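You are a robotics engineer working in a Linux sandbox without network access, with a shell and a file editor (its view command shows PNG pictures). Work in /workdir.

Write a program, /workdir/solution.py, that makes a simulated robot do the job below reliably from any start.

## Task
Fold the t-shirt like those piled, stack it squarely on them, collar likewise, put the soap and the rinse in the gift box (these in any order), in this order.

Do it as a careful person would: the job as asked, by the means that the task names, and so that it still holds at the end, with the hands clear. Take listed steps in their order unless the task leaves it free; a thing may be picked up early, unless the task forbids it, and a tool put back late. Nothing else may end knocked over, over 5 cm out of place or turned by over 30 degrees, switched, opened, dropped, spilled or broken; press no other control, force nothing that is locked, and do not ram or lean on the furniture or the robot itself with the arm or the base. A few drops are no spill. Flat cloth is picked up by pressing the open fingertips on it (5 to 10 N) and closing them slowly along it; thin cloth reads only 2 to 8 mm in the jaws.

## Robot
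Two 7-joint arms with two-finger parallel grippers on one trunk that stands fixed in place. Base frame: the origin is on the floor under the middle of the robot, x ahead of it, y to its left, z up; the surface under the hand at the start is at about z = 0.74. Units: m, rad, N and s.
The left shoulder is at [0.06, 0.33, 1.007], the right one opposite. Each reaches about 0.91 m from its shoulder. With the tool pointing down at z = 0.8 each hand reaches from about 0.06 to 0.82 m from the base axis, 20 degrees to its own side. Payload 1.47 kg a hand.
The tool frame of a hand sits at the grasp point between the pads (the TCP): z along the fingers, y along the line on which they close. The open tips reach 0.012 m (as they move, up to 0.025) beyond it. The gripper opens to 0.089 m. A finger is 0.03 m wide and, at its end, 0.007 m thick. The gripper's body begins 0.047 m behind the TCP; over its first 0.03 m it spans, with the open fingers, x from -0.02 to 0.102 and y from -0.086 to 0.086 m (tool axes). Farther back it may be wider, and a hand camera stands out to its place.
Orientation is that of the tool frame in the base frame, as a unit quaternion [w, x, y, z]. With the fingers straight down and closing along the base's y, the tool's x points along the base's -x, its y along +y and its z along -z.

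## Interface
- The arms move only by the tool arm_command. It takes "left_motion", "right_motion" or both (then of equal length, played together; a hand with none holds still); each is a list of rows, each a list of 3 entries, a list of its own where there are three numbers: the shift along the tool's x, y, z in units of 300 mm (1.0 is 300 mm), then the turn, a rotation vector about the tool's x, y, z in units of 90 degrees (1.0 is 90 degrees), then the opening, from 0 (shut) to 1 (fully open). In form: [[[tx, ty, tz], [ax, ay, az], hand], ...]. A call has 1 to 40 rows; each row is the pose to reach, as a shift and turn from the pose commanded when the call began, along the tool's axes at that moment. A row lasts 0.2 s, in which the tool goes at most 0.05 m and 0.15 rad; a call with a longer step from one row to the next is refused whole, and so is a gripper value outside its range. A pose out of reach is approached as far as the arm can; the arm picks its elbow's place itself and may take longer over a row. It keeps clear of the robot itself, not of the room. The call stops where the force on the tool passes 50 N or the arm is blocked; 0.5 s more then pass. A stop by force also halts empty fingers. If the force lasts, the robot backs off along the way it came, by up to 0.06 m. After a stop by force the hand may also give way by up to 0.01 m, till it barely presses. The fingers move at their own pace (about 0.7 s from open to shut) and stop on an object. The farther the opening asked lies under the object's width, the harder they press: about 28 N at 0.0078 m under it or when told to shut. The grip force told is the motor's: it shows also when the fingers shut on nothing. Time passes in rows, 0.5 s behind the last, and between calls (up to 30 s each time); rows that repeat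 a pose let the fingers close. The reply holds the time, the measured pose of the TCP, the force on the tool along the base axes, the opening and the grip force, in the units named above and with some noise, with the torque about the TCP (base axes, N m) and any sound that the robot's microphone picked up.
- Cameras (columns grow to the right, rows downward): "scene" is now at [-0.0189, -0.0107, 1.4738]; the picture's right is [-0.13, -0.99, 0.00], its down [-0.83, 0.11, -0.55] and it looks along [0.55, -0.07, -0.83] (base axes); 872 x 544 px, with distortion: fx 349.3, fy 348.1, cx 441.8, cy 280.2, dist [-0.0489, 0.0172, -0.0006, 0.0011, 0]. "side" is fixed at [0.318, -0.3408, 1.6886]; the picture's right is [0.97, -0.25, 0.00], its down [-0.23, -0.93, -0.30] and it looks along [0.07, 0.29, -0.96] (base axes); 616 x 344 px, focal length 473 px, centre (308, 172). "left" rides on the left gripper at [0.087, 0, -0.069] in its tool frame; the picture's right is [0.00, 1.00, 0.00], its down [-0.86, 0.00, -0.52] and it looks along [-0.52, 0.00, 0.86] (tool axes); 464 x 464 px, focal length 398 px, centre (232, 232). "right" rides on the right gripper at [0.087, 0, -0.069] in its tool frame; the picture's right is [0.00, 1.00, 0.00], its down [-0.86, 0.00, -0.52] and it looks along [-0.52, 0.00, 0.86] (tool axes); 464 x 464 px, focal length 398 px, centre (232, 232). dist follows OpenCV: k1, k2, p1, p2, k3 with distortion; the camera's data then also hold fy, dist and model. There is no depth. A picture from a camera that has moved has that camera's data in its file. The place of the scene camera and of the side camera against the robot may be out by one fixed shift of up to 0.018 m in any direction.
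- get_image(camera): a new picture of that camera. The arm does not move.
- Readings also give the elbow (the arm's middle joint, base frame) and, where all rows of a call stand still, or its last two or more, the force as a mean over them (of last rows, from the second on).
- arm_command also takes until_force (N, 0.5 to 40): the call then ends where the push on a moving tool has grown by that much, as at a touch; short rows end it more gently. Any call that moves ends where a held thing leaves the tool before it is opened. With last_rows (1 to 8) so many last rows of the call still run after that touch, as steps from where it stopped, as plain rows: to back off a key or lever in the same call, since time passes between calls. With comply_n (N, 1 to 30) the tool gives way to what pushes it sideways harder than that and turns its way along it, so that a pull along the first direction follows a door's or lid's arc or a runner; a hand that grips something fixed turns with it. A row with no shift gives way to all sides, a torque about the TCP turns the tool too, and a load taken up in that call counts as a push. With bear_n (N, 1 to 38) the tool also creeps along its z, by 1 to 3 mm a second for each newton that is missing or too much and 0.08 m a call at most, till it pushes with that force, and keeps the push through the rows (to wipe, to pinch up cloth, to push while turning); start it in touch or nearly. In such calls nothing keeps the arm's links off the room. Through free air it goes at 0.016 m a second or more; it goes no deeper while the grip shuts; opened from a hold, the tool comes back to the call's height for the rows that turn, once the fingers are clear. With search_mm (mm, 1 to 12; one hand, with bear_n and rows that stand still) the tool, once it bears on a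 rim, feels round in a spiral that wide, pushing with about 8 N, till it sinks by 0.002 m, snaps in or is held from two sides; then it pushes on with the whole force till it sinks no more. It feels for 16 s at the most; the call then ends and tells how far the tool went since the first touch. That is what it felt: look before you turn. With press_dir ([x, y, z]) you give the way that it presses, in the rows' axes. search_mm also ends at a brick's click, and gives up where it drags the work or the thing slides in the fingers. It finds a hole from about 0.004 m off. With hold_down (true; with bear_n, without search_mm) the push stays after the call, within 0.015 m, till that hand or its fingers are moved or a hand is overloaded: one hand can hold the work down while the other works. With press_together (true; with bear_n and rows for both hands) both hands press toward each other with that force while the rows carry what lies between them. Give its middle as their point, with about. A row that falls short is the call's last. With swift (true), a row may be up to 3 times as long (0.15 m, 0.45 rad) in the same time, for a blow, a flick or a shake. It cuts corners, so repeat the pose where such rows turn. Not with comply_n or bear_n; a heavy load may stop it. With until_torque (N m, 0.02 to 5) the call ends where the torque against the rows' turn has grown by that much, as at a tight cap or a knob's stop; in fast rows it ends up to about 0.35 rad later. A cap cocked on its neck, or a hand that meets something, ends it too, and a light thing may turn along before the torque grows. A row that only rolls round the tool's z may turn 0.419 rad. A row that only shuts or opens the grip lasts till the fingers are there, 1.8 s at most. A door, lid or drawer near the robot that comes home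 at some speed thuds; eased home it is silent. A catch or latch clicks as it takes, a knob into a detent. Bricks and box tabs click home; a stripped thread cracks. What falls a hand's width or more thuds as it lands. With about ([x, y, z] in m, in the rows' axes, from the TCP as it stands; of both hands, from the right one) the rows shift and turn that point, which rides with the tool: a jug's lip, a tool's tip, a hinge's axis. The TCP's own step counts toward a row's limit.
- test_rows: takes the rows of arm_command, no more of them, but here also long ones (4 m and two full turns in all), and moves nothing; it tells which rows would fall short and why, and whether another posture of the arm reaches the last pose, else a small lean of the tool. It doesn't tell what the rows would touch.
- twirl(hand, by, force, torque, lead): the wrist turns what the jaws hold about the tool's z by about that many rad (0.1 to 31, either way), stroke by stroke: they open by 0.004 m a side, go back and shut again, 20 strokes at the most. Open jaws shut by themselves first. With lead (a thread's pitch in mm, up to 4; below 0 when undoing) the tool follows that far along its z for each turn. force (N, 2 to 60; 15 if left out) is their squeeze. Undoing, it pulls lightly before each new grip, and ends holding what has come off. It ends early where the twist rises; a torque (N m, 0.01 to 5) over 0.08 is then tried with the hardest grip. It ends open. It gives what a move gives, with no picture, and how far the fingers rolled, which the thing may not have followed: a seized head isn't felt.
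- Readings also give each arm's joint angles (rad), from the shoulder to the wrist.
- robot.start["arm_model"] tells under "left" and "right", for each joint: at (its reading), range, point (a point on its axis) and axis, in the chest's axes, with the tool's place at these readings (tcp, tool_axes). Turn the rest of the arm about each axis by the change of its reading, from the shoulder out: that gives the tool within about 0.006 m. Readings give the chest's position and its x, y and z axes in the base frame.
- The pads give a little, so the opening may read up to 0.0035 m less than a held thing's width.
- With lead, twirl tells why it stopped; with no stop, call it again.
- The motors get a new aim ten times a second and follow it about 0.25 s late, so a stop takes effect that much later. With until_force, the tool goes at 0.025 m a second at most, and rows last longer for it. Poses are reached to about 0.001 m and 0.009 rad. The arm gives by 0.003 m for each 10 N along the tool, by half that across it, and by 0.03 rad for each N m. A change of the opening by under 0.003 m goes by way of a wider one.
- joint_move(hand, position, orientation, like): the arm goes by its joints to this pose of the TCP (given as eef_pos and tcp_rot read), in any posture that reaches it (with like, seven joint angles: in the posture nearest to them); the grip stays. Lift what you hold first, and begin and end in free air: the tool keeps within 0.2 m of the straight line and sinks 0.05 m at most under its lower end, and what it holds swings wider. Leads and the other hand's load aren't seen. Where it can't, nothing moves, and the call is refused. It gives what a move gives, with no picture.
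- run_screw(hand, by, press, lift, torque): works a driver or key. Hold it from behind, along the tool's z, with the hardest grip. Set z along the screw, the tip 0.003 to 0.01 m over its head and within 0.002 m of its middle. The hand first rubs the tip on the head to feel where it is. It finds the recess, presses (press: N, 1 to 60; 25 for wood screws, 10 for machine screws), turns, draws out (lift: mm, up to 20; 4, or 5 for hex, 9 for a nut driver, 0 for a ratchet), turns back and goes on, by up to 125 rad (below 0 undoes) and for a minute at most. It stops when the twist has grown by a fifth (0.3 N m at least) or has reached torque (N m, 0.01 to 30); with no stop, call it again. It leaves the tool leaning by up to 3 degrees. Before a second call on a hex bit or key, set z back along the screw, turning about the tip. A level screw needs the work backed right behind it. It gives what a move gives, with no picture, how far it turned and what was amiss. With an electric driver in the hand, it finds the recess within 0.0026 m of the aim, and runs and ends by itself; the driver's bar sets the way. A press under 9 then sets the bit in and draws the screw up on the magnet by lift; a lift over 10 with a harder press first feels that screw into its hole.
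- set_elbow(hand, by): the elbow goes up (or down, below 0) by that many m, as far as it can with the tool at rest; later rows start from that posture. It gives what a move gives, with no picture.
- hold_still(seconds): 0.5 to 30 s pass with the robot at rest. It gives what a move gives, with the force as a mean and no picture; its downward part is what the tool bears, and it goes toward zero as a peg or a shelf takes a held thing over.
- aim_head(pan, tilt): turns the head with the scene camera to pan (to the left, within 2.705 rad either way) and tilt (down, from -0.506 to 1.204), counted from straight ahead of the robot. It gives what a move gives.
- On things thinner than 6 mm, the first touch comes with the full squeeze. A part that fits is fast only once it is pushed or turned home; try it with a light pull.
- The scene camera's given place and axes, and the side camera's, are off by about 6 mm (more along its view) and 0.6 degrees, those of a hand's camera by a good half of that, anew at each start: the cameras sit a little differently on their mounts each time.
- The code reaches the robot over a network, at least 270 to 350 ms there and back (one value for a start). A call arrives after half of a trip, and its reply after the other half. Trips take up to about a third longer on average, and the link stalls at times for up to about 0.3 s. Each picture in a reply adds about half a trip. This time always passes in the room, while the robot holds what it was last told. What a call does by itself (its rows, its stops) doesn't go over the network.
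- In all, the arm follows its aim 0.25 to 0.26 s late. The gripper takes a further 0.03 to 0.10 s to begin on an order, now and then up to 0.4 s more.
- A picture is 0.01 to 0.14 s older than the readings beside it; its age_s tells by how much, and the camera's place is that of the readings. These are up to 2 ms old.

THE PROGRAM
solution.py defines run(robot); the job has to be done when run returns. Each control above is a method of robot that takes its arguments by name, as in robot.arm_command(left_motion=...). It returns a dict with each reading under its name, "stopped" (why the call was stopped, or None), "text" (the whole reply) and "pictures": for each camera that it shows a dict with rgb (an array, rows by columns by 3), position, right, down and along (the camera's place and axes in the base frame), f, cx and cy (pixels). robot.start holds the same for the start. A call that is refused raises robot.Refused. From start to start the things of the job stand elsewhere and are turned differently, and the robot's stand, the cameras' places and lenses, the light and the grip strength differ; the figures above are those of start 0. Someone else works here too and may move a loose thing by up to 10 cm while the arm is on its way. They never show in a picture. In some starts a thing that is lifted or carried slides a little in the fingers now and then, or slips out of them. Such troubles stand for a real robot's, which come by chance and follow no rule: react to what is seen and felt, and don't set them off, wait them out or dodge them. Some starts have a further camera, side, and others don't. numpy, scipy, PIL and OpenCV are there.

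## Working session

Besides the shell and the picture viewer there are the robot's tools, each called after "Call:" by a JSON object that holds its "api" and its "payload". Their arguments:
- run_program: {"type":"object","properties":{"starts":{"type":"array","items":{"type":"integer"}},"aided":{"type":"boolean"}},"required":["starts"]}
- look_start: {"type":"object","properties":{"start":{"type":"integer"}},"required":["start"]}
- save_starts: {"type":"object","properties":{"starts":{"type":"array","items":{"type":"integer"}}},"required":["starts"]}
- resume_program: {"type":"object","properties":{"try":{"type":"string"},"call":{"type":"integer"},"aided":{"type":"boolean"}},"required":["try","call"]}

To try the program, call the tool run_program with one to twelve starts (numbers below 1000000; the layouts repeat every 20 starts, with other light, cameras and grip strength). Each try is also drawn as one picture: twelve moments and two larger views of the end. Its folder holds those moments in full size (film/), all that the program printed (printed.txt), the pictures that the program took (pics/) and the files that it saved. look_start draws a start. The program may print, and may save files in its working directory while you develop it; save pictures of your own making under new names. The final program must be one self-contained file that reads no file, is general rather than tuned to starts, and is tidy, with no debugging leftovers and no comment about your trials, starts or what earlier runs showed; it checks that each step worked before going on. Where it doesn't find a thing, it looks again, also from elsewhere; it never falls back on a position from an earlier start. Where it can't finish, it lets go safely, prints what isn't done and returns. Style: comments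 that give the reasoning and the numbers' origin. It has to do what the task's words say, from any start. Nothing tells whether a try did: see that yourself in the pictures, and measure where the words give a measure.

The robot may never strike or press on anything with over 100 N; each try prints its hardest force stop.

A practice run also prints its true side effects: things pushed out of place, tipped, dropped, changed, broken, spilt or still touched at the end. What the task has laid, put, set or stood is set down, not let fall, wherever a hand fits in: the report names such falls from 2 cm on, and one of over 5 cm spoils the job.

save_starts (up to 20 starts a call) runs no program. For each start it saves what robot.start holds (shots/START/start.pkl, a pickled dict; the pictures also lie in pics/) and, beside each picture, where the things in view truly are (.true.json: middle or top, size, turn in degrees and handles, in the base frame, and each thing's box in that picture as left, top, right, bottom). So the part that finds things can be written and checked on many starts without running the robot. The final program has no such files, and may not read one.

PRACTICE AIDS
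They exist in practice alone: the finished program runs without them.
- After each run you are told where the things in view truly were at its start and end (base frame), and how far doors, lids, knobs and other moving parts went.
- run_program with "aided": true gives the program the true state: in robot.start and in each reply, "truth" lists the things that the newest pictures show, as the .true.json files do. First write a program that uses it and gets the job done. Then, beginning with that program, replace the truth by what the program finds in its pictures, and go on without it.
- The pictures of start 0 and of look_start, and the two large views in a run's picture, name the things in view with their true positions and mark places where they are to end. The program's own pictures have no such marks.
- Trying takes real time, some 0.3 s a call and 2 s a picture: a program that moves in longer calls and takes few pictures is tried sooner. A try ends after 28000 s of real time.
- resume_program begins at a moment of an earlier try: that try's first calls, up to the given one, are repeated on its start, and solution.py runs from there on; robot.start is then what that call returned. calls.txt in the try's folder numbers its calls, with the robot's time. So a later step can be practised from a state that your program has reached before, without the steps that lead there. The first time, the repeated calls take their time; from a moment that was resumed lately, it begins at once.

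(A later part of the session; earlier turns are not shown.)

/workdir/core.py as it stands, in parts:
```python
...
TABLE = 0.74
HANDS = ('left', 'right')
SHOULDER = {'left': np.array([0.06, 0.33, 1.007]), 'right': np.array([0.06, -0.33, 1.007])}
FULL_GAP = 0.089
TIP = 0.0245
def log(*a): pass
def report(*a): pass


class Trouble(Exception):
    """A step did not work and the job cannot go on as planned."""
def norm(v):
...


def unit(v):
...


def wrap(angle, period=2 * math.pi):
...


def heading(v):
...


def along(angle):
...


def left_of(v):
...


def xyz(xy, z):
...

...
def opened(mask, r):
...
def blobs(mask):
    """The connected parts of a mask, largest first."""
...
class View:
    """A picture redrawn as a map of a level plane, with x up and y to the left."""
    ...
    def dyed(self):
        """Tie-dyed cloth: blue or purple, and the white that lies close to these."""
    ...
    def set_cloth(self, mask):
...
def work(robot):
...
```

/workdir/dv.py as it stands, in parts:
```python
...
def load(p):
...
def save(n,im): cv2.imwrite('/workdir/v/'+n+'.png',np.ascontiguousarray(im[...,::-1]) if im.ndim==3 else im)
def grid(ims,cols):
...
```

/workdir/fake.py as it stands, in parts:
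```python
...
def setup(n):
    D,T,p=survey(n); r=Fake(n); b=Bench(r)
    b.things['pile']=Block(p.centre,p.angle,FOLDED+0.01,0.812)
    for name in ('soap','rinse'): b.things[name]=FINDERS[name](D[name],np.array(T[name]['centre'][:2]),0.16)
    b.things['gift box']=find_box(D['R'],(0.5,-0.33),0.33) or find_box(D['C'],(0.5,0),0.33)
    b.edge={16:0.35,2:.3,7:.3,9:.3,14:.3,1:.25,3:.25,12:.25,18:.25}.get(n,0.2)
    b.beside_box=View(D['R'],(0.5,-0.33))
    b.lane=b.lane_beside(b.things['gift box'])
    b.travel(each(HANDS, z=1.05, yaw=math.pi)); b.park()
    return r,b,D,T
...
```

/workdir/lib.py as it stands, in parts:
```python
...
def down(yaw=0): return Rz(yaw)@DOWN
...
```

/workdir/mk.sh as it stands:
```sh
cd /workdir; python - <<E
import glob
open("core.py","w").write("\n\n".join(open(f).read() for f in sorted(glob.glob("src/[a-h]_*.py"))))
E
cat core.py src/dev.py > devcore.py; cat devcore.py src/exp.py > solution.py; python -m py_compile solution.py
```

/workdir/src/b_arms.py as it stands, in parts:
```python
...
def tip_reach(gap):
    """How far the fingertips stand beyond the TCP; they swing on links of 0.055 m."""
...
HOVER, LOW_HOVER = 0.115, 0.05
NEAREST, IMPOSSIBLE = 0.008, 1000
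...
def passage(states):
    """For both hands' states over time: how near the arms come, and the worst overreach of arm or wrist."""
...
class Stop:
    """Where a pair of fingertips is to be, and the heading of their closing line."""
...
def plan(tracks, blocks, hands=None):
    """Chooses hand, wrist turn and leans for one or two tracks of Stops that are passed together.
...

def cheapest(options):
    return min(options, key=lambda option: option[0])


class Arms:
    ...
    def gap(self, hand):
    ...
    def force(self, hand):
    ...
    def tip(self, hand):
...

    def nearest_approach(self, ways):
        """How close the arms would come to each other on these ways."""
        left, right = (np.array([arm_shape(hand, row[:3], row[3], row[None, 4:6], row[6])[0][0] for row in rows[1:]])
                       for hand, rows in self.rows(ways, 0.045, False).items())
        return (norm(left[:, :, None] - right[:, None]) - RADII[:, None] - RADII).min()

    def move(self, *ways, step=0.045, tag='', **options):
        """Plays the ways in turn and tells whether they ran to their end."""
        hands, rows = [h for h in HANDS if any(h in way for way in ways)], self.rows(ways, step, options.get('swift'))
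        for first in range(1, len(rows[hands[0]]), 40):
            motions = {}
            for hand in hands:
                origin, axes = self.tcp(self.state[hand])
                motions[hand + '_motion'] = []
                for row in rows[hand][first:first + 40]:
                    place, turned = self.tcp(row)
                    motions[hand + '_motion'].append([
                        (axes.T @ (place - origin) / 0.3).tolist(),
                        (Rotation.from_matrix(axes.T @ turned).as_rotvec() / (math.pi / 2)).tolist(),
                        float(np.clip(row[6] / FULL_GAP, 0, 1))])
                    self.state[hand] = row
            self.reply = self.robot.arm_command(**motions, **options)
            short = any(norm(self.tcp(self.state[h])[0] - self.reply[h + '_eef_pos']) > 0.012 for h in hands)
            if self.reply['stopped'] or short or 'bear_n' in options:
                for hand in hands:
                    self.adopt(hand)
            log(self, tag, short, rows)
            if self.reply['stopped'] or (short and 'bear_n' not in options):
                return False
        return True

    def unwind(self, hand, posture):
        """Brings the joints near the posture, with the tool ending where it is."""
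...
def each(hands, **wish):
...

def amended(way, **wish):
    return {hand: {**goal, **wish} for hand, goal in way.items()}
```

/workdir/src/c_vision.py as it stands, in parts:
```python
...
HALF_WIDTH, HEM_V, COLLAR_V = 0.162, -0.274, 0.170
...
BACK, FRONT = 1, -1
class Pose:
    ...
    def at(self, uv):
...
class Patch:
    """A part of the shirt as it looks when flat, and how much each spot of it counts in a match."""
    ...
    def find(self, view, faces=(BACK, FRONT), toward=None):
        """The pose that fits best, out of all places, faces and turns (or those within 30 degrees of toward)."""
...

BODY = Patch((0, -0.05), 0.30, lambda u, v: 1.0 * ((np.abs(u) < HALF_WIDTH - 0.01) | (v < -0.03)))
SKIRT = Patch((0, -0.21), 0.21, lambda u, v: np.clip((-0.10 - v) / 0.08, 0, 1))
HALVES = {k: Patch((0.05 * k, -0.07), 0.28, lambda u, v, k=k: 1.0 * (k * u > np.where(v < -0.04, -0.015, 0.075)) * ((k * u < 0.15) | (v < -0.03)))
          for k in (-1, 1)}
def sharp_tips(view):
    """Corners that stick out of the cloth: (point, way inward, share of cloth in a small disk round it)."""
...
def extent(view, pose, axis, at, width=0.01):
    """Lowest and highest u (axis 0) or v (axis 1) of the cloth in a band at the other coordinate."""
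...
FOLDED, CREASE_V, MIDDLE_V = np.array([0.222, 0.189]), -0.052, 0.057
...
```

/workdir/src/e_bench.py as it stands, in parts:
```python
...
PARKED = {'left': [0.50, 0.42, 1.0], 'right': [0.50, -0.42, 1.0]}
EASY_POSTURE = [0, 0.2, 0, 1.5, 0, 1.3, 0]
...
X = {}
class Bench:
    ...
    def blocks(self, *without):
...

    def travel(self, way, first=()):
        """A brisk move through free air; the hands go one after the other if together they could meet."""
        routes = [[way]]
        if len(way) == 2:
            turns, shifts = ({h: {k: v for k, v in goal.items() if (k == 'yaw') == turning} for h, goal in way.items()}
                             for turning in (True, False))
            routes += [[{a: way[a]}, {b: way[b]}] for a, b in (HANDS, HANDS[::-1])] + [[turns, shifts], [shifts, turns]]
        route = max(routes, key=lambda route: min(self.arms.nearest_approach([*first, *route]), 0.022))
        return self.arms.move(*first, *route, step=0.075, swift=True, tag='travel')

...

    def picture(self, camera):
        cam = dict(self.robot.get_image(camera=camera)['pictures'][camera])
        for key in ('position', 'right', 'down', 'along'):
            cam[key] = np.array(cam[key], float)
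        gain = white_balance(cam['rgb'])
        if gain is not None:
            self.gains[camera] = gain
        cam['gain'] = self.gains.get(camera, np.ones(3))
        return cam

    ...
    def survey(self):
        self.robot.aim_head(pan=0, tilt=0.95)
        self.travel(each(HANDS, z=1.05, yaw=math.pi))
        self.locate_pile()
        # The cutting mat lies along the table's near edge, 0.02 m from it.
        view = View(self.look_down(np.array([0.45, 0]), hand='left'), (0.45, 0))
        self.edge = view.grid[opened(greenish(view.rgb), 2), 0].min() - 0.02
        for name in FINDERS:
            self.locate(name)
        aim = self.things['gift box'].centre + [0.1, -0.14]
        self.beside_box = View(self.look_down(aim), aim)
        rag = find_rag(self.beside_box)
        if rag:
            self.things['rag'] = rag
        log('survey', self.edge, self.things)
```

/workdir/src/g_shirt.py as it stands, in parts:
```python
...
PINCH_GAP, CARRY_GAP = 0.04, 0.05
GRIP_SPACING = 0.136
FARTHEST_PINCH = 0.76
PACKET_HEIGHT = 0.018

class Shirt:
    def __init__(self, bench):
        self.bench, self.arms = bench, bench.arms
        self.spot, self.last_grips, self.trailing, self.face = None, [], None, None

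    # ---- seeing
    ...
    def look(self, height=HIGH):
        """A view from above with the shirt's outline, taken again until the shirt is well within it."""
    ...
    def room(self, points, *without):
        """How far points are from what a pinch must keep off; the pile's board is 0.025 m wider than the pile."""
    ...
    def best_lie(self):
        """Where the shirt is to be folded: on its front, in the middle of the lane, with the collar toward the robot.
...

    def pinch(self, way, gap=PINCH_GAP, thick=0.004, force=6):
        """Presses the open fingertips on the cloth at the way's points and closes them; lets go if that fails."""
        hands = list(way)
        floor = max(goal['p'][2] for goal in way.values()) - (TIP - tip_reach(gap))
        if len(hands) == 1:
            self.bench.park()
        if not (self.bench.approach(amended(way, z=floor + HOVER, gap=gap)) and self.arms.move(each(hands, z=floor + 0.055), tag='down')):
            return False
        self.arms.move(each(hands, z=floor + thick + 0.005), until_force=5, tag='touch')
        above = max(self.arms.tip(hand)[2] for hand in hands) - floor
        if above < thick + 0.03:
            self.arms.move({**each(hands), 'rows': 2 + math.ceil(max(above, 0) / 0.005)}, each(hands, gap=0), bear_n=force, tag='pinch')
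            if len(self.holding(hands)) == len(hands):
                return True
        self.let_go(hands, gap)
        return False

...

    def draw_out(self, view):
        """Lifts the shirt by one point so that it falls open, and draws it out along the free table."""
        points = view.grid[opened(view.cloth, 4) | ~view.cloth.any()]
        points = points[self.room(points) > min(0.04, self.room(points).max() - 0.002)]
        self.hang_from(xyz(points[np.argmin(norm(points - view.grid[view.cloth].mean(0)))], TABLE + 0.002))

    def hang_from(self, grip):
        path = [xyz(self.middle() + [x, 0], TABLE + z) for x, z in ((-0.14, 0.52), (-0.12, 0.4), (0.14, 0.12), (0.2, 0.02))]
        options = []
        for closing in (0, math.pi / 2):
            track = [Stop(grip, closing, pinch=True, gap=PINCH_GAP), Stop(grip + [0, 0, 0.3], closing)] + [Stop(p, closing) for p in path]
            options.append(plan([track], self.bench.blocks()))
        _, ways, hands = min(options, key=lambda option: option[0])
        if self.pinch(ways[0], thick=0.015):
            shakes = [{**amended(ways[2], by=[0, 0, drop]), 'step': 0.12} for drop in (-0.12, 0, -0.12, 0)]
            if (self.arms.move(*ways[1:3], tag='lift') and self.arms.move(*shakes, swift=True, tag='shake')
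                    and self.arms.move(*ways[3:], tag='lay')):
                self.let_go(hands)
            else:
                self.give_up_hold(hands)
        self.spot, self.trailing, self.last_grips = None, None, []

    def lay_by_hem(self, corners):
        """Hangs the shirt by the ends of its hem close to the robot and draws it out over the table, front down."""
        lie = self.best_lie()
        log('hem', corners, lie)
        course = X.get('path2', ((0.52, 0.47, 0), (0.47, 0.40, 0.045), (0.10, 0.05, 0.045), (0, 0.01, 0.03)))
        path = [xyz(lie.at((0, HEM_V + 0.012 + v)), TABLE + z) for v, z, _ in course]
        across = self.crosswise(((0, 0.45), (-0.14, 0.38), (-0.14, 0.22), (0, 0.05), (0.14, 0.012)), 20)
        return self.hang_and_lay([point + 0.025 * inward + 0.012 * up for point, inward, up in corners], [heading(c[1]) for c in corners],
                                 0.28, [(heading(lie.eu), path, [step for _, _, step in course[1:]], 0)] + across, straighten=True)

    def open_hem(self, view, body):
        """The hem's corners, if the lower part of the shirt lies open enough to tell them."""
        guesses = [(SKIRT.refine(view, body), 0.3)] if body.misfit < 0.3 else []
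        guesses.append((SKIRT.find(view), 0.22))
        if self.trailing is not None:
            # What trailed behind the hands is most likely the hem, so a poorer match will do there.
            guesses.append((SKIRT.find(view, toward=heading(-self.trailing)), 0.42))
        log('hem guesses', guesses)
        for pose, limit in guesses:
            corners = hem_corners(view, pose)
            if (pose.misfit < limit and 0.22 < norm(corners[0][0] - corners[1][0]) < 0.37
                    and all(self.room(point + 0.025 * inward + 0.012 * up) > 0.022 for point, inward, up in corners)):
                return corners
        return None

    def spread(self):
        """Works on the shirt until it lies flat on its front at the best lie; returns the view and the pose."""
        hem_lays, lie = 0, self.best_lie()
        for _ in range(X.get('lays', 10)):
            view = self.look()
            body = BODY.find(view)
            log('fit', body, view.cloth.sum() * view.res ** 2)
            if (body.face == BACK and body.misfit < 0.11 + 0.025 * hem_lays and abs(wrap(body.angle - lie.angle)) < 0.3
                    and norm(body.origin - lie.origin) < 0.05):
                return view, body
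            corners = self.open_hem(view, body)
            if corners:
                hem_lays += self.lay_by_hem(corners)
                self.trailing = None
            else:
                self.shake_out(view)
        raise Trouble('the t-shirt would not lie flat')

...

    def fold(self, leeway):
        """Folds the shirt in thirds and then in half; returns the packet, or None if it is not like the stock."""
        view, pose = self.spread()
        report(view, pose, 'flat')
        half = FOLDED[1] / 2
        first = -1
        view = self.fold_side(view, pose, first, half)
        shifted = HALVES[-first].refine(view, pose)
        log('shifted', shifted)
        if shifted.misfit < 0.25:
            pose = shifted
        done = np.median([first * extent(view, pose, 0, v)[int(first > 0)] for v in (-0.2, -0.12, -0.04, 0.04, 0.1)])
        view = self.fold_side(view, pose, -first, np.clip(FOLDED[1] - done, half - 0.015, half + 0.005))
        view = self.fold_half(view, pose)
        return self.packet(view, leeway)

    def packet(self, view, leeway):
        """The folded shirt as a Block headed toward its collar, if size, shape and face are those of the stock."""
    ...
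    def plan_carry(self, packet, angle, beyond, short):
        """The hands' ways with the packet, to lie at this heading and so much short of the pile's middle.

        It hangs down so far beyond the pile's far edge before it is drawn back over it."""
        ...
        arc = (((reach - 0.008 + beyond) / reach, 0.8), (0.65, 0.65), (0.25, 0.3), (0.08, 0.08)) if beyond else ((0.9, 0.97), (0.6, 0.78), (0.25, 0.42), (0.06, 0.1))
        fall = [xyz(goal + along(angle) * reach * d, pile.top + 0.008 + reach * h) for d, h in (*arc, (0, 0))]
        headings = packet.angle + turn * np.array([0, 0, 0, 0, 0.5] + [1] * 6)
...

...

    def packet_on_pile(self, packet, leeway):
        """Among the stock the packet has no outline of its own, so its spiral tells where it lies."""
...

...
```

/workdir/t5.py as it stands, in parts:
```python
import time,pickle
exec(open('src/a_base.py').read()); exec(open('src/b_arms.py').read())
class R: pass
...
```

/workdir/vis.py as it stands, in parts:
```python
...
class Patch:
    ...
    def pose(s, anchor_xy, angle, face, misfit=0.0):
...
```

```bash
cd /workdir; python - <<'E'
p='src/b_arms.py'; s=open(p).read()
a=s.index('    def nearest_approach'); b=s.index("        for first in range(1, len(rows")
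s=s[:a]+'''    def hazard(self, ways):
        """By how much the arms would come too near each other on these ways, or overreach."""
        apart, overreach = passage({hand: rows[1:] for hand, rows in self.rows(ways, 0.045, False).items()})
        return max(0.02 - apart, 0) + overreach

    def move(self, *ways, step=0.045, tag='', **options):
        """Plays the ways in turn and tells whether they ran to their end."""
        hands, rows = [h for h in HANDS if any(h in way for way in ways)], self.rows(ways, step, options.get('swift'))
        if options.keys() <= {'swift'} and passage(rows)[0] < 0:
            # Where the arms might touch, they creep and stop at a light push.
            rows, options = self.rows(ways, step, False), dict(until_force=8)
'''+s[b:]
open(p,'w').write(s)

p='src/e_bench.py'; s=open(p).read()
a=s.index('    def travel('); b=s.index('    def picture(')
s=s[:a]+'''    def routes(self, way):
        """Ways to the goals, the plainest first: up, across and down. One hand may fly higher, go first, or turn apart."""
        hands = list(way)
        orders = [[hands]] + [[[a], [b]] for a, b in itertools.permutations(hands, 2)]
        for lift, turning, order, upper in itertools.product((0, 0.08, 0.16), ('with', 'before', 'after'), orders, hands):
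            def aloft(hand, point):
                # Rising toward the shoulder keeps a far hand within reach.
                rise = max(TABLE + HOVER + lift * (hand == upper) - point[2], 0)
                return point + rise * xyz(0.25 * unit(SHOULDER[hand][:2] - point[:2]), 1)
            ups = {h: dict(p=aloft(h, self.arms.tip(h))) for h in hands if self.arms.tip(h)[2] < TABLE + HOVER - 0.01}
            downs = {h: dict(p=way[h]['p']) for h in hands if way[h]['p'][2] < TABLE + HOVER + lift * (h == upper)}
            flight = {h: {**way[h], 'p': aloft(h, np.array(way[h]['p'], float))} for h in hands}
            turns = {h: dict(yaw=flight[h].pop('yaw')) for h in hands if turning != 'with'}
            groups = [hands] if lift == 0 else [[upper], [h for h in hands if h != upper]]
            legs = ([(ups, group) for group in groups] + [(turns, hands)] * (turning == 'before') + [(flight, group) for group in order]
                    + [(turns, hands)] * (turning == 'after') + [(downs, group) for group in groups[::-1]])
            yield [{'step': 0.075 if goals is flight else 0.035, **{h: goals[h] for h in group if h in goals}}
                   for goals, group in legs if goals.keys() & set(group)]

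    def travel(self, way):
        """A brisk move through free air, by the first route that is safe, or else the safest."""
        best = (math.inf, None)
        for route in self.routes(way):
            best = cheapest([best, (self.arms.hazard(route), route)])
            if best[0] == 0:
                break
        if best[0] > 0: log('hazard', round(best[0], 3), len(best[1]))
        return all(self.arms.move(leg, swift=True, tag='travel') for leg in best[1])

    def away(self):
        return [hand for hand in HANDS if norm(self.arms.tip(hand) - PARKED[hand]) > 0.02]

    def park(self):
        """Takes the hands to their sides, and unwinds an arm whose upper arm has rolled far from its middle."""
        for _ in range(4):
            if self.away():
                self.travel({h: dict(p=PARKED[h], yaw=math.pi, lean=(0, 0), gap=FULL_GAP) for h in self.away()})
        if self.away():
            raise Trouble('the arms cannot get clear')
        for hand in HANDS:
            if abs(self.arms.reply[hand + '_joint angles'][2]) > 0.5:
                self.arms.unwind(hand, EASY_POSTURE)

    def approach(self, way):
        """Travels to the way's goals; by way of the parking places if the arms could meet."""
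        if len(set(self.away()) | set(way)) == 2 or any(abs(self.arms.reply[h + '_joint angles'][2]) > 1 for h in way):
            self.park()
        return self.travel(way)

'''+s[b:]
s=s.replace("self.travel(each(HANDS, z=1.05, yaw=math.pi))","self.arms.move(each(HANDS, z=1.05, yaw=math.pi))")
open(p,'w').write(s)

p='src/b_arms.py'; s=open(p).read()
s=s.replace('''def amended(way, **wish):
    return {hand: {**goal, **wish} for hand, goal in way.items()}''','''def amended(way, z=None, **wish):
    """The way with other wishes, and at another height if one is given."""
    return {hand: {**goal, 'p': goal['p'] if z is None else xyz(goal['p'], z), **wish} for hand, goal in way.items()}''')
open(p,'w').write(s)
p='src/f_gifts.py'; s=open(p).read()
s=s.replace("min(options, key=lambda option: option[0])","cheapest(options)")
open(p,'w').write(s)

p='src/g_shirt.py'; s=open(p).read()
s=s.replace("min(options, key=lambda option: option[0])","cheapest(options)")
s=s.replace("self.spot, self.last_grips, self.trailing, self.face = None, [], None, None","self.spot, self.last_grips, self.trailing, self.face = None, [], None, None\n        self.misses = 0")
a=s.index('    def pinch('); b=s.index('    def draw_out(')
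s=s[:a]+'''    def deeper(self):
        """After a pinch that missed, the next one goes a little farther in from the cloth's rim."""
        return 0.007 * (self.misses % 3)

    def pinch(self, way, gap=PINCH_GAP, thick=0.004, force=6):
        """Presses the open fingertips on the cloth at the way's points and closes them; lets go if that fails."""
        hands = list(way)
        floor = max(goal['p'][2] for goal in way.values()) - (TIP - tip_reach(gap))
        self.misses += 1
        self.bench.park()
        if not self.bench.travel(amended(way, z=floor + LOW_HOVER, gap=gap)):
            return False
        self.arms.move(each(hands, z=floor + thick + 0.005), until_force=5, tag='touch')
        above = max(self.arms.tip(hand)[2] for hand in hands) - floor
        if above < thick + 0.03:
            self.arms.move({**each(hands), 'rows': 2 + math.ceil(max(above, 0) / 0.005)}, each(hands, gap=0), bear_n=force, tag='pinch')
            if len(self.holding(hands)) == len(hands):
                self.misses = 0
                return True
        self.let_go(hands, gap)
        return False

    def holding(self, hands):
        return [hand for hand in hands if 0.001 < self.arms.gap(hand) < 0.025]

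    def haul(self, *ways, **options):
        """Moves with the cloth in hand; after a stop that left all grips whole, goes on from the nearest way."""
        hands = [hand for hand in HANDS if hand in ways[0]]
        if not self.arms.move(*ways, **options) and self.holding(hands) == hands:
            nearest = np.argmin([sum(norm(way[h]['p'] - self.arms.tip(h)) for h in hands) for way in ways])
            if not self.arms.move(*ways[nearest:], **options):
                return False
        return self.holding(hands) == hands

    def let_go(self, hands, gap=PINCH_GAP):
        self.arms.move(each(hands, gap=gap), each(hands, by=[0, 0, 0.035]), tag='release')

    def sweep_off(self, way):
        """Lets go of a rim and leaves for the way's goals, outward first: that smooths the cloth out instead of plucking it up."""
        outward = {h: dict(by=xyz(0.6 * (goal['p'] - self.arms.tip(h)), 0.004), lean=goal['lean']) for h, goal in way.items()}
        self.arms.move(each(way, gap=0.028), outward, way, tag='sweep')

    def give_up_hold(self, hands):
        """After a slip or a snag: lets the cloth that is still held down toward the middle of the free table."""
        held = self.holding(hands)
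        if len(held) == 1:
            self.bench.travel({h: dict(p=PARKED[h], yaw=math.pi, lean=(0, 0), gap=FULL_GAP) for h in hands if h not in held} or
                              {h: dict(p=PARKED[h], yaw=math.pi) for h in HANDS if h not in held})
        if held:
            shift = self.middle() - np.mean([self.arms.tip(hand)[:2] for hand in held], 0)
            self.arms.move(each(held, by=xyz(shift / 2, 0)),
                           {h: dict(p=xyz(self.arms.tip(h)[:2] + shift, TABLE + 0.04)) for h in held}, tag='give up')
        self.let_go(held or hands)
        self.spot, self.trailing, self.last_grips = None, None, []

    # ---- spreading

    def hang_and_lay(self, grips, closings, span, layouts, square=None):
        """Picks the cloth up at two points, pulls it taut between the hands and lays it out; None if out of reach.

        A layout is (heading of the line from the first grip to the second, path of their middle, extra cost).
        The path begins where the cloth hangs and ends where the hands have left it."""
        grips = np.array(grips)
        middle, line, apart = grips.mean(0), heading(grips[1] - grips[0]), norm(grips[1] - grips[0])
        slack = min(apart, span - 0.03)
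        options = [(IMPOSSIBLE,)]
        for goal, path, extra in sorted(layouts, key=lambda layout: layout[2]):
            if extra > cheapest(options)[0]:
                break
            turn = wrap(goal - line)
            ends = [c + turn + (0 if square is None else wrap(line + square - c, math.pi)) for c in closings]
            tracks = []
            for side, grip, start, end in zip((-0.5, 0.5), grips, closings, ends):
                track = [Stop(xyz(grip, TABLE + 0.002), start, pinch=True, gap=PINCH_GAP), Stop(xyz(grip, TABLE + 0.1), start)]
                for s, rise in ((0.3, 0.6), (0.65, 0.95), (1, 1)):
                    place = middle + s * (path[0][:2] - middle) + side * (apart + s * (slack - apart)) * along(line + s * turn)
                    track.append(Stop(xyz(place, TABLE + rise * (path[0][2] - TABLE)), start + s * (end - start)))
                tracks.append(track + [Stop(p + xyz(side * span * along(goal), 0), end) for p in path[1:]])
            cost, ways, hands = plan(tracks, self.bench.blocks())
            options.append((cost + extra, ways, hands, goal, path))
        log('lay plan', [round(o[0], 1) for o in options[1:]])
        if cheapest(options)[0] >= IMPOSSIBLE:
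            return None
        _, ways, hands, goal, path = cheapest(options)
        self.last_grips, self.trailing = list(grips), None
        if not self.pinch(ways[0]):
            return False
        outward = dict(zip(hands, (xyz(-along(goal), 0), xyz(along(goal), 0))))
        if self.haul(*ways[1:5], tag='lift'):
            self.arms.move({h: dict(by=outward[h] * (span + 0.02 - slack) / 2) for h in hands}, until_force=2.0, tag='stretch')
            # The hands stop a little late, so they give 0.008 m back.
            reached = min((self.arms.tip(hands[1]) - self.arms.tip(hands[0])) @ outward[hands[1]] - 0.008, span)
            rest = [{h: {**way[h], 'p': way[h]['p'] + outward[h] * (reached - span) / 2} for h in hands} for way in ways[5:]]
            if len(self.holding(hands)) == 2 and self.haul(*rest[:-1], tag='lay'):
                self.last_grips, self.trailing = [self.arms.tip(h)[:2] for h in hands], unit((path[0] - path[-1])[:2])
                self.spot = path[-2][:2] + 0.18 * self.trailing
                self.sweep_off(rest[-1])
                return True
        self.give_up_hold(hands)
        return False

    def crosswise(self, path, extra):
        """The ways to lay the shirt across the table; path holds (y from the middle, height)."""
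        right, left = self.bench.lane
        limit = (left - right) / 2 - 0.035
        return [(goal, [xyz(self.middle() + [ahead, way * min(y, limit)], TABLE + z) for y, z in path + ((path[-1][0], 0.045),)],
                 extra + 10 * abs(ahead)) for goal in (0, math.pi) for way in (-1, 1) for ahead in (0, -0.025, 0.05)]

    def shake_out(self, view):
        """Hangs the shirt by two of its corners and lays it across the table, to bring the hem to light."""
        inset = 0.015 + self.deeper()
        tips = [tip for tip in sharp_tips(view) if self.room(tip[0] + inset * tip[1]) > 0.025]

        def merit(pair):
            (a, _, blunt_a), (b, _, blunt_b) = pair
            if not self.last_grips:
                return norm(a - b) - 0.5 * (blunt_a + blunt_b)
            # Once the shirt is drawn out, neighbouring corners open it; opposite ones only make a rope of it.
            sideways = (view.outline - a) @ left_of(unit(b - a))
            again = all(norm(np.array(self.last_grips) - point).min() < 0.06 for point in (a, b))
            return min(norm(a - b), 0.3) - 0.5 * (blunt_a + blunt_b) - 1.5 * min(sideways.max(), -sideways.min()) - 0.15 * again
        pairs = [pair for pair in itertools.combinations(tips, 2) if norm(pair[0][0] - pair[1][0]) > 0.13]
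        layouts = self.crosswise(((-0.18, 0.33), (-0.1, 0.29), (0.18, 0.12), (0.15, 0.012)), 0)
        for pair in sorted(pairs, key=merit, reverse=True)[:4]:
            log('tips', pair)
            if self.hang_and_lay([point + inset * inward for point, inward, _ in pair],
                                 [heading(left_of(inward)) for _, inward, _ in pair], 0.32, layouts) is not None:
                return
        self.draw_out(view)

'''+s[b:]
s=s.replace("""            if (self.arms.move(*ways[1:3], tag='lift') and self.arms.move(*shakes, swift=True, tag='shake')
                    and self.arms.move(*ways[3:], tag='lay')):""","""            if self.haul(*ways[1:3], tag='lift') and self.arms.move(*shakes, swift=True, tag='shake') and self.haul(*ways[3:], tag='lay'):""")
s=s.replace("""        _, ways, hands = cheapest(options)
        if self.pinch(ways[0], thick=0.015):""","""        cost, ways, hands = cheapest(options)
        if cost >= IMPOSSIBLE:
            raise Trouble('the t-shirt is out of reach')
        if self.pinch(ways[0], thick=0.015):""")
a=s.index('    def lay_by_hem('); b=s.index('    def open_hem(')
s=s[:a]+'''    def lay_by_hem(self, corners):
        """Hangs the shirt by the ends of its hem close to the robot and draws it out over the table, front down.

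        One finger goes beside the hem, so that the cloth hangs from its very rim and may trail either way."""
        lie = self.best_lie()
        log('hem', corners, lie)
        path = [xyz(lie.at((0, HEM_V + 0.012 + v)), TABLE + z) for v, z in ((0.52, 0.47), (0.47, 0.40), (0.10, 0.05), (0, 0.01), (-0.04 * X.get('rim', 1), 0.045))]
        layouts = [(heading(lie.eu), path, 0)] + self.crosswise(((0, 0.45), (-0.14, 0.38), (-0.14, 0.22), (0, 0.05), (0.14, 0.012)), 20)
        if X.get('rim', 1):
            return self.hang_and_lay([point + 0.022 * inward + (X.get('bite', 0.012) + self.deeper()) * up for point, inward, up in corners],
                                     [heading(up) for _, _, up in corners], 0.285, layouts, square=math.pi / 2)
        return self.hang_and_lay([point + 0.025 * inward + (X.get('bite', 0.012) + self.deeper()) * up for point, inward, up in corners],
                                 [heading(c[1]) for c in corners], 0.28, layouts, square=0)

'''+s[b:]
a=s.index('    def spread('); b=s.index('    def fold(self')
s=s[:a]+'''    def in_place(self, view, body):
        """Whether the shirt lies at the best lie with a straight hem; a hem that is turned up a little does no harm."""
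        lie, hem = self.best_lie(), np.array([extent(view, body, 1, u)[0] for u in (-0.11, 0, 0.11)])
        off = lie.uv(body.at((0, hem[1]))) - (0, HEM_V)
        log('in place', hem, off)
        return (body.face == BACK and abs(wrap(body.angle - lie.angle)) < 0.3 and np.abs(off).max() < 0.055
                and hem.max() < -0.19 and body.at((0, COLLAR_V))[0] > self.bench.edge - 0.02)

    def spread(self):
        """Works on the shirt until it lies flat on its front at the best lie; returns the view and the pose."""
        hem_lays = 0
        for _ in range(X.get('lays', 12)):
            view = self.look()
            body = BODY.find(view)
            log('fit', body, view.cloth.sum() * view.res ** 2)
            if body.misfit < 0.11 + 0.025 * hem_lays and self.in_place(view, body):
                return view, body
            corners = self.open_hem(view, body)
            laid = self.lay_by_hem(corners) if corners and self.misses < 3 else None
            if laid is None:
                self.shake_out(view)
            else:
                hem_lays, self.trailing = hem_lays + laid, None
        raise Trouble('the t-shirt would not lie flat')

    # ---- folding

    def fold_track(self, edge, end, land, lengthwise=False):
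        """The Stops that take the cloth's rim at edge, with one finger beside it, and lay it on the point end.

        A hand that closes along the rim instead can lean out of the other arm's way."""
        way, reach, inset = unit(end - edge), norm(end - edge), PINCH_GAP / 2 - 0.006 + self.deeper()
        start, finish, closing = edge + inset * way, end - (inset + 0.002) * way, heading(way) + lengthwise * math.pi / 2
        track = [Stop(xyz(start, TABLE + 0.002), closing, pinch=True, gap=PINCH_GAP, tilt=0 if lengthwise or self.misses else 0.045)]
        for angle in np.linspace(0, math.pi, 6)[1:]:
            # A flattened arc keeps the cloth slack, so that the part on the table is not dragged.
            s = ((1 - math.cos(angle)) / 2 + angle / math.pi) / 2
            height = 0.004 + land * s + 0.78 * math.sin(angle) * max(reach / 2 - inset, 0.015)
            track.append(Stop(xyz(start + s * (finish - start), TABLE + height), closing))
        return track + [Stop(xyz(finish + 0.04 * way, TABLE + land + 0.037), closing, gap=0.028)]

    def fold_over(self, choices, thick, force):
        """Makes the cheapest of the folds (tracks, extra cost)."""
        options = [(IMPOSSIBLE, None, None, -1)]
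        for i, (tracks, extra) in enumerate(sorted(choices, key=lambda choice: choice[1])):
            if extra < cheapest(options)[0]:
                cost, ways, hands = plan(tracks, self.bench.blocks())
                options.append((cost + extra, ways, hands, extra))
        cost, ways, hands, extra = cheapest(options)
        log('fold plan', round(cost, 2), 'extra', extra, hands)
        if ways and self.pinch(ways[0], PINCH_GAP, thick, force):
            if self.haul(*ways[1:-1], tag='fold'):
                return self.sweep_off(ways[-1])
            # After a slip the other hand goes to the nearer end of its arc.
            self.arms.move(min(amended(ways[0], z=TABLE + 0.012), ways[-2],
                               key=lambda goal: sum(norm(goal[h]['p'] - self.arms.tip(h)) for h in hands)), tag='rescue')
            self.let_go(hands)

    def loose_rim(self, view, pose, side, beyond, best, shifts):
        """A grip (u, v) near v = best where one side of the shirt reaches beyond a line, or None.

        Where the rim lies too near to the box or the pile, the grip moves along it or in from it."""
        trials = [(2 * inside + abs(shift) - 2 * side * u, (u - side * inside, best + shift))
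                  for shift in shifts for u in [extent(view, pose, 0, best + shift)[int(side > 0)]] for inside in np.arange(0, 0.08, 0.005)]
        places = np.array([place for _, place in sorted(trials)])
        free = places[(side * places[:, 0] > beyond) & (self.room(pose.at(places - [side * 0.014, 0])) > 0.03)]
        return tuple(free[0]) if len(free) else None

    def fold_side(self, view, pose, side, crease):
        """Folds one side in at u = side * crease, by the sleeve and near the hem, and again what still stands out by much."""
        def track(rim, lengthwise=False):
            return self.fold_track(pose.at(rim), pose.at((2 * side * crease - rim[0], rim[1])), 0.008, lengthwise)
        for margin in (0.025, 0.03, 0.035, 0.04, 0.04):
            uv = pose.uv(view.outline)
            low = uv[np.argmax(np.where(uv[:, 1] < -0.12, side * uv[:, 0] - 1.3 * uv[:, 1], -9)), 1] + 0.022
            high = np.clip(uv[np.argmax(np.where(np.abs(uv[:, 1] - 0.06) < 0.08, side * uv[:, 0], -9)), 1] - 0.012, 0.02, 0.10)
            sleeve = self.loose_rim(view, pose, side, crease + margin, high, np.arange(-0.06, 0.061, 0.006))
            hems = [(rim, 40 * up) for up in (0, 0.025, 0.05, 0.075)
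                    for rim in [self.loose_rim(view, pose, side, crease + margin, low + up, np.arange(0, 0.025, 0.006))] if rim]
            choices = [([track(hem)], 30 + extra) for hem, extra in hems]
            if sleeve:
                choices += [([track(sleeve)], 20)] + [([track(hem), track(sleeve, lengthwise)], extra + X.get('lengthwise', 2) * lengthwise)
                                                      for hem, extra in hems for lengthwise in (False, True)]
            if not choices:
                break
            log('rims', np.round(hems[0][0], 3) if hems else None, sleeve and np.round(sleeve, 3), crease)
            self.fold_over(choices, 0.004, 6)
            view = self.look()
            report(view, pose, 'side')
        return view

    def fold_half(self, view, pose):
        """Lays the collar end on the hem end, which turns the front up; less far where the arms would fall short."""
        for _ in range(4):
            middle = np.median([extent(view, pose, 0, v).mean() for v in (0.04, 0.08, 0.11)])
            target = np.median([extent(view, pose, 0, v).mean() for v in (-0.2, -0.16, -0.12)])
            hem, neck = extent(view, pose, 1, middle, 0.07)
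            if neck - hem < 0.32:
                break
            mirror, choices = min(2 * (neck - FOLDED[0]), hem + neck), []
            for short, spacing in itertools.product((0, 0.015, 0.03, 0.05), (GRIP_SPACING - 0.012, GRIP_SPACING)):
                shoulders = [(middle + u, extent(view, pose, 1, middle + u)[1]) for u in (-spacing / 2, spacing / 2)]
                choices.append(([self.fold_track(pose.at((u, v)), pose.at((u - middle + target, mirror - v + short)), 0.014)
                                 for u, v in shoulders], 150 * short + 100 * (spacing - GRIP_SPACING + 0.012)))
            self.fold_over(choices, 0.009, 8)
            self.spot = pose.at((0, -0.13))
            view = self.look(0.5)
            report(view, pose, 'half')
        return view

'''+s[b:]
s=s.replace("FARTHEST_PINCH = 0.76\n","")
a=s.index("        fall = [xyz(goal"); b=s.index("    def packet_on_pile(")
s=s[:a]+'''        fall = [xyz(goal + along(angle) * reach * d, pile.top + X.get('drop', 0.02) + reach * h) for d, h in (*arc, (0, 0.02), (-0.09, 0.17))]
        headings = packet.angle + turn * np.array([0, 0, 0, 0, 0.5] + [1] * 7)
        return plan([[Stop(point + xyz(side * GRIP_SPACING * left_of(along(a)), 0), a, *((True, CARRY_GAP, 0.2) if point is rise[0] else ()))
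                      for point, a in zip(rise + flight + fall, headings)] for side in (0.5, -0.5)], self.bench.blocks())

    def stack(self, packet):
        """Lifts the packet by the ends of its fold, which keeps it shut and flat, and draws it onto the pile.

        Where the far hand falls short, the packet is let down directly, then a little askew or short."""
        pile, options = self.bench.things['pile'], [(IMPOSSIBLE, None, None, None)]
        for (beyond, short, extra), skew in itertools.product(((0.03, 0, 0), (0, 0, 4), (0, 0.012, 9)), (0, -0.06, 0.06, -0.12, 0.12)):
            extra += 600 * skew ** 2
            if extra < cheapest(options)[0]:
                cost, ways, hands = self.plan_carry(packet, pile.angle + skew, beyond, short)
                options.append((cost + extra, ways, hands, (beyond, short, skew)))
        cost, ways, hands, what = cheapest(options)
        log('carry plan', round(cost, 2), hands, what)
        if not (ways and self.pinch(ways[0], CARRY_GAP, PACKET_HEIGHT)):
            return False
        if self.haul(*ways[1:6], tag='carry') and self.haul(*ways[6:-1], step=0.03, tag='lay'):
            # The fold is lowered until it bears, but not pressed: the stock slides easily on its board.
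            if min(self.arms.force(hand)[2] for hand in hands) < 1.5:
                self.arms.move(each(hands, by=[0, 0, -0.012]), step=0.002, until_force=1.5, tag='settle')
            self.arms.move(each(hands, gap=0.03), each(hands, by=[0, 0, 0.008]), ways[-1], step=0.02, tag='release')
            return True
        self.give_up_hold(hands)
        return False

'''+s[b:]
open(p,'w').write(s)
p='src/c_vision.py'; s=open(p).read()
s=s.replace("BODY = Patch((0, -0.05), 0.30, lambda u, v: 1.0 * ((np.abs(u) < HALF_WIDTH - 0.01) | (v < -0.03)))","BODY = Patch((0, -0.02), 0.26, lambda u, v: 1.0 * ((np.abs(u) < HALF_WIDTH - 0.01) | (v < -0.03)) * (v > -0.175))")
s=s.replace("* ((k * u < 0.15) | (v < -0.03)))","* ((k * u < 0.15) | (v < -0.03)) * (v > -0.175))")
open(p,'w').write(s)
E
sed -i 's/b.travel(each(HANDS, z=1.05, yaw=math.pi))/b.arms.move(each(HANDS, z=1.05, yaw=math.pi))/' fake.py
sh mk.sh; time python fake.py; grep -E "hazard|plan" /tmp/f/log.txt | cut -c1-150; grep -o "^c=[-0-9.]*" /tmp/f/log.txt | sort | uniq -c | head -5
```

```text
the t-shirt would not come to lie folded on the pile
False
False
True
lay plan [np.float64(0.3), np.float64(0.4), np.float64(0.7), np.float64(0.5), np.float64(0.6), np.float64(0.6), np.float64(0.9), np.float64(0.8)]
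lay plan [np.float64(1.3)]
fold plan 3.36 extra 2 ('right', 'left')
fold plan 2.68 extra 1.0 ('right', 'left')
fold plan 0.7 extra 3.469446951953614e-16 ('right', 'left')
carry plan 3.89 ('left', 'right') (0.03, 0, 0)
carry plan 3.9 ('left', 'right') (0.03, 0, 0)
     11 c=0.02
     20 c=0.03
     14 c=0.04
      3 c=0.05
      4 c=0.06/workdir/devcore.py:975: RuntimeWarning: Mean of empty slice.
  log('box stays', brown.sum(), view.covered_by(box, 0.008)[brown].mean())
numpy/_core/_methods.py:144: RuntimeWarning: invalid value encountered in scalar divide
  ret = ret.dtype.type(ret / rcount)

real	0m13.562s
user	0m13.445s
sys	0m0.131s
```

```bash
cd /workdir; python - <<'E'
p='src/e_bench.py'; s=open(p).read()
a=s.index('    def away('); b=s.index('    def approach(')
s=s[:a]+'''    def away(self, hands=HANDS):
        return [hand for hand in hands if norm(self.arms.tip(hand) - PARKED[hand]) > 0.02]

    def park(self, hands=HANDS):
        """Takes the hands to their sides, and unwinds an arm whose upper arm has rolled far from its middle."""
        for _ in range(4):
            if self.away(hands):
                self.travel({h: dict(p=PARKED[h], yaw=math.pi, lean=(0, 0), gap=FULL_GAP) for h in self.away(hands)})
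        if self.away(hands):
            raise Trouble('the arms cannot get clear')
        for hand in hands:
            if abs(self.arms.reply[hand + '_joint angles'][2]) > 0.5:
                self.arms.unwind(hand, EASY_POSTURE)

'''+s[b:]
open(p,'w').write(s)
p='src/g_shirt.py'; s=open(p).read()
a=s.index("        if len(held) == 1:"); b=s.index("            shift = self.middle() - np.mean")
s=s[:a]+'''        if held:
            self.bench.park([hand for hand in hands if hand not in held])
'''+s[b:]
open(p,'w').write(s)
E
sh mk.sh; cat > t10.py <<'E'
from fake import *
ims=[]
for f in sorted(glob.glob('runs/011_*/view0[2-6].pkl')):
    cam,c,z=pickle.load(open(f,'rb')); v=View(cam,c); m=blobs(opened(v.dyed(),1))[0]; v.set_cloth(m)
    if m.sum()*v.res**2<0.105: continue
    b=BODY.find(v); hem=[extent(v,b,1,u)[0] for u in (-.11,0,.11)]
    if b.misfit<0.25: ims.append((b.misfit,lab(cv2.resize(img(v)[30:-30,30:-30],(200,200),interpolation=cv2.INTER_AREA),f'{f[14:17]}:{f[-6:-4]} {b.misfit:.3f} {b.face} {max(hem):.2f}')))
ims.sort(key=lambda t:t[0]); save('a',grid([i for _,i in ims[:27]],9))
E
python t10.py
```

```text
(no output)
```

View /workdir/v/a.png

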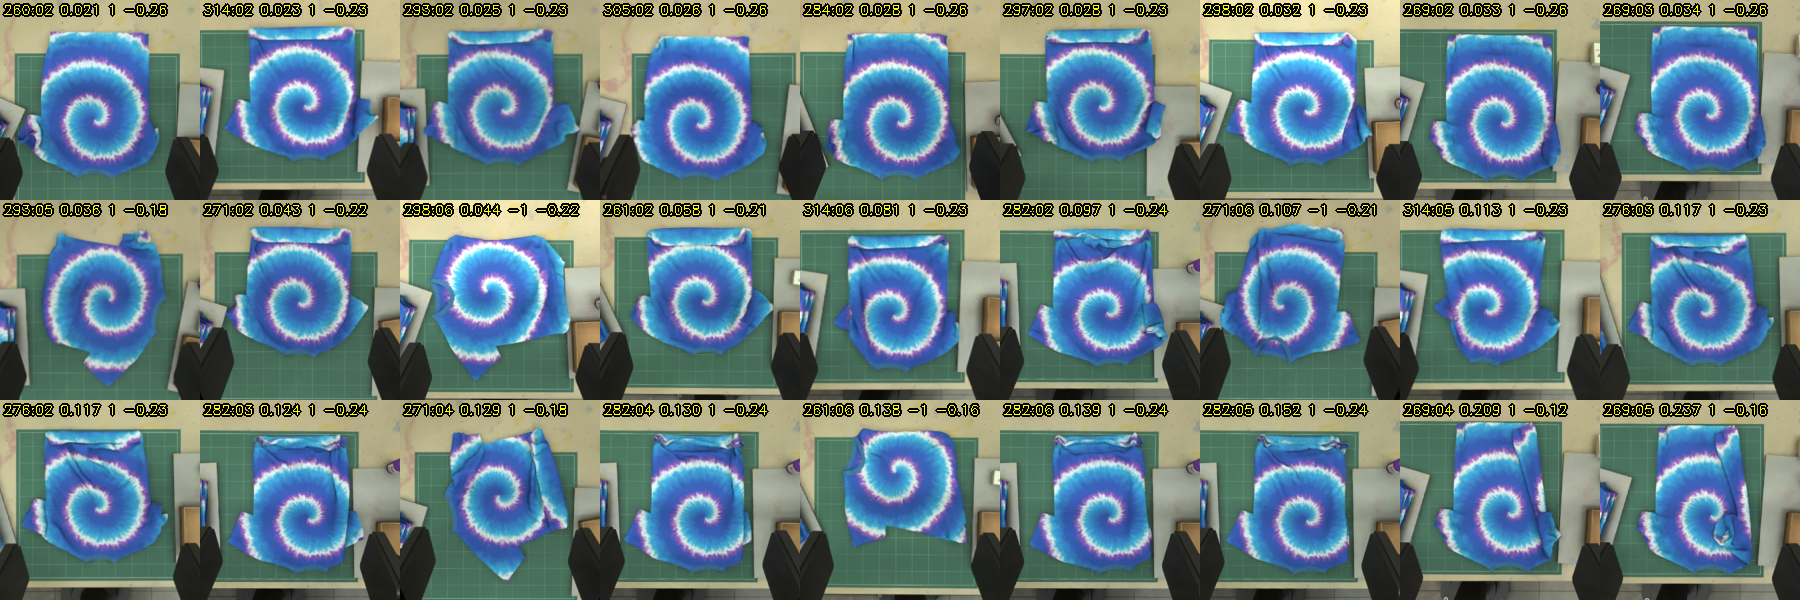

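```bash
cd /workdir; cat > src/exp.py <<'E'
def run(robot):
    X.update(limit=2700)
    V = N // 20
    if V == 17: X.update(rim=0)
    if V == 18: X.update(bite=0.006, lengthwise=0)
    work(robot)
E
sh mk.sh; python fake.py 2>&1 | head -4
```

```text
/workdir/devcore.py:975: RuntimeWarning: Mean of empty slice.
  log('box stays', brown.sum(), view.covered_by(box, 0.008)[brown].mean())
numpy/_core/_methods.py:144: RuntimeWarning: invalid value encountered in scalar divide
  ret = ret.dtype.type(ret / rcount)
```

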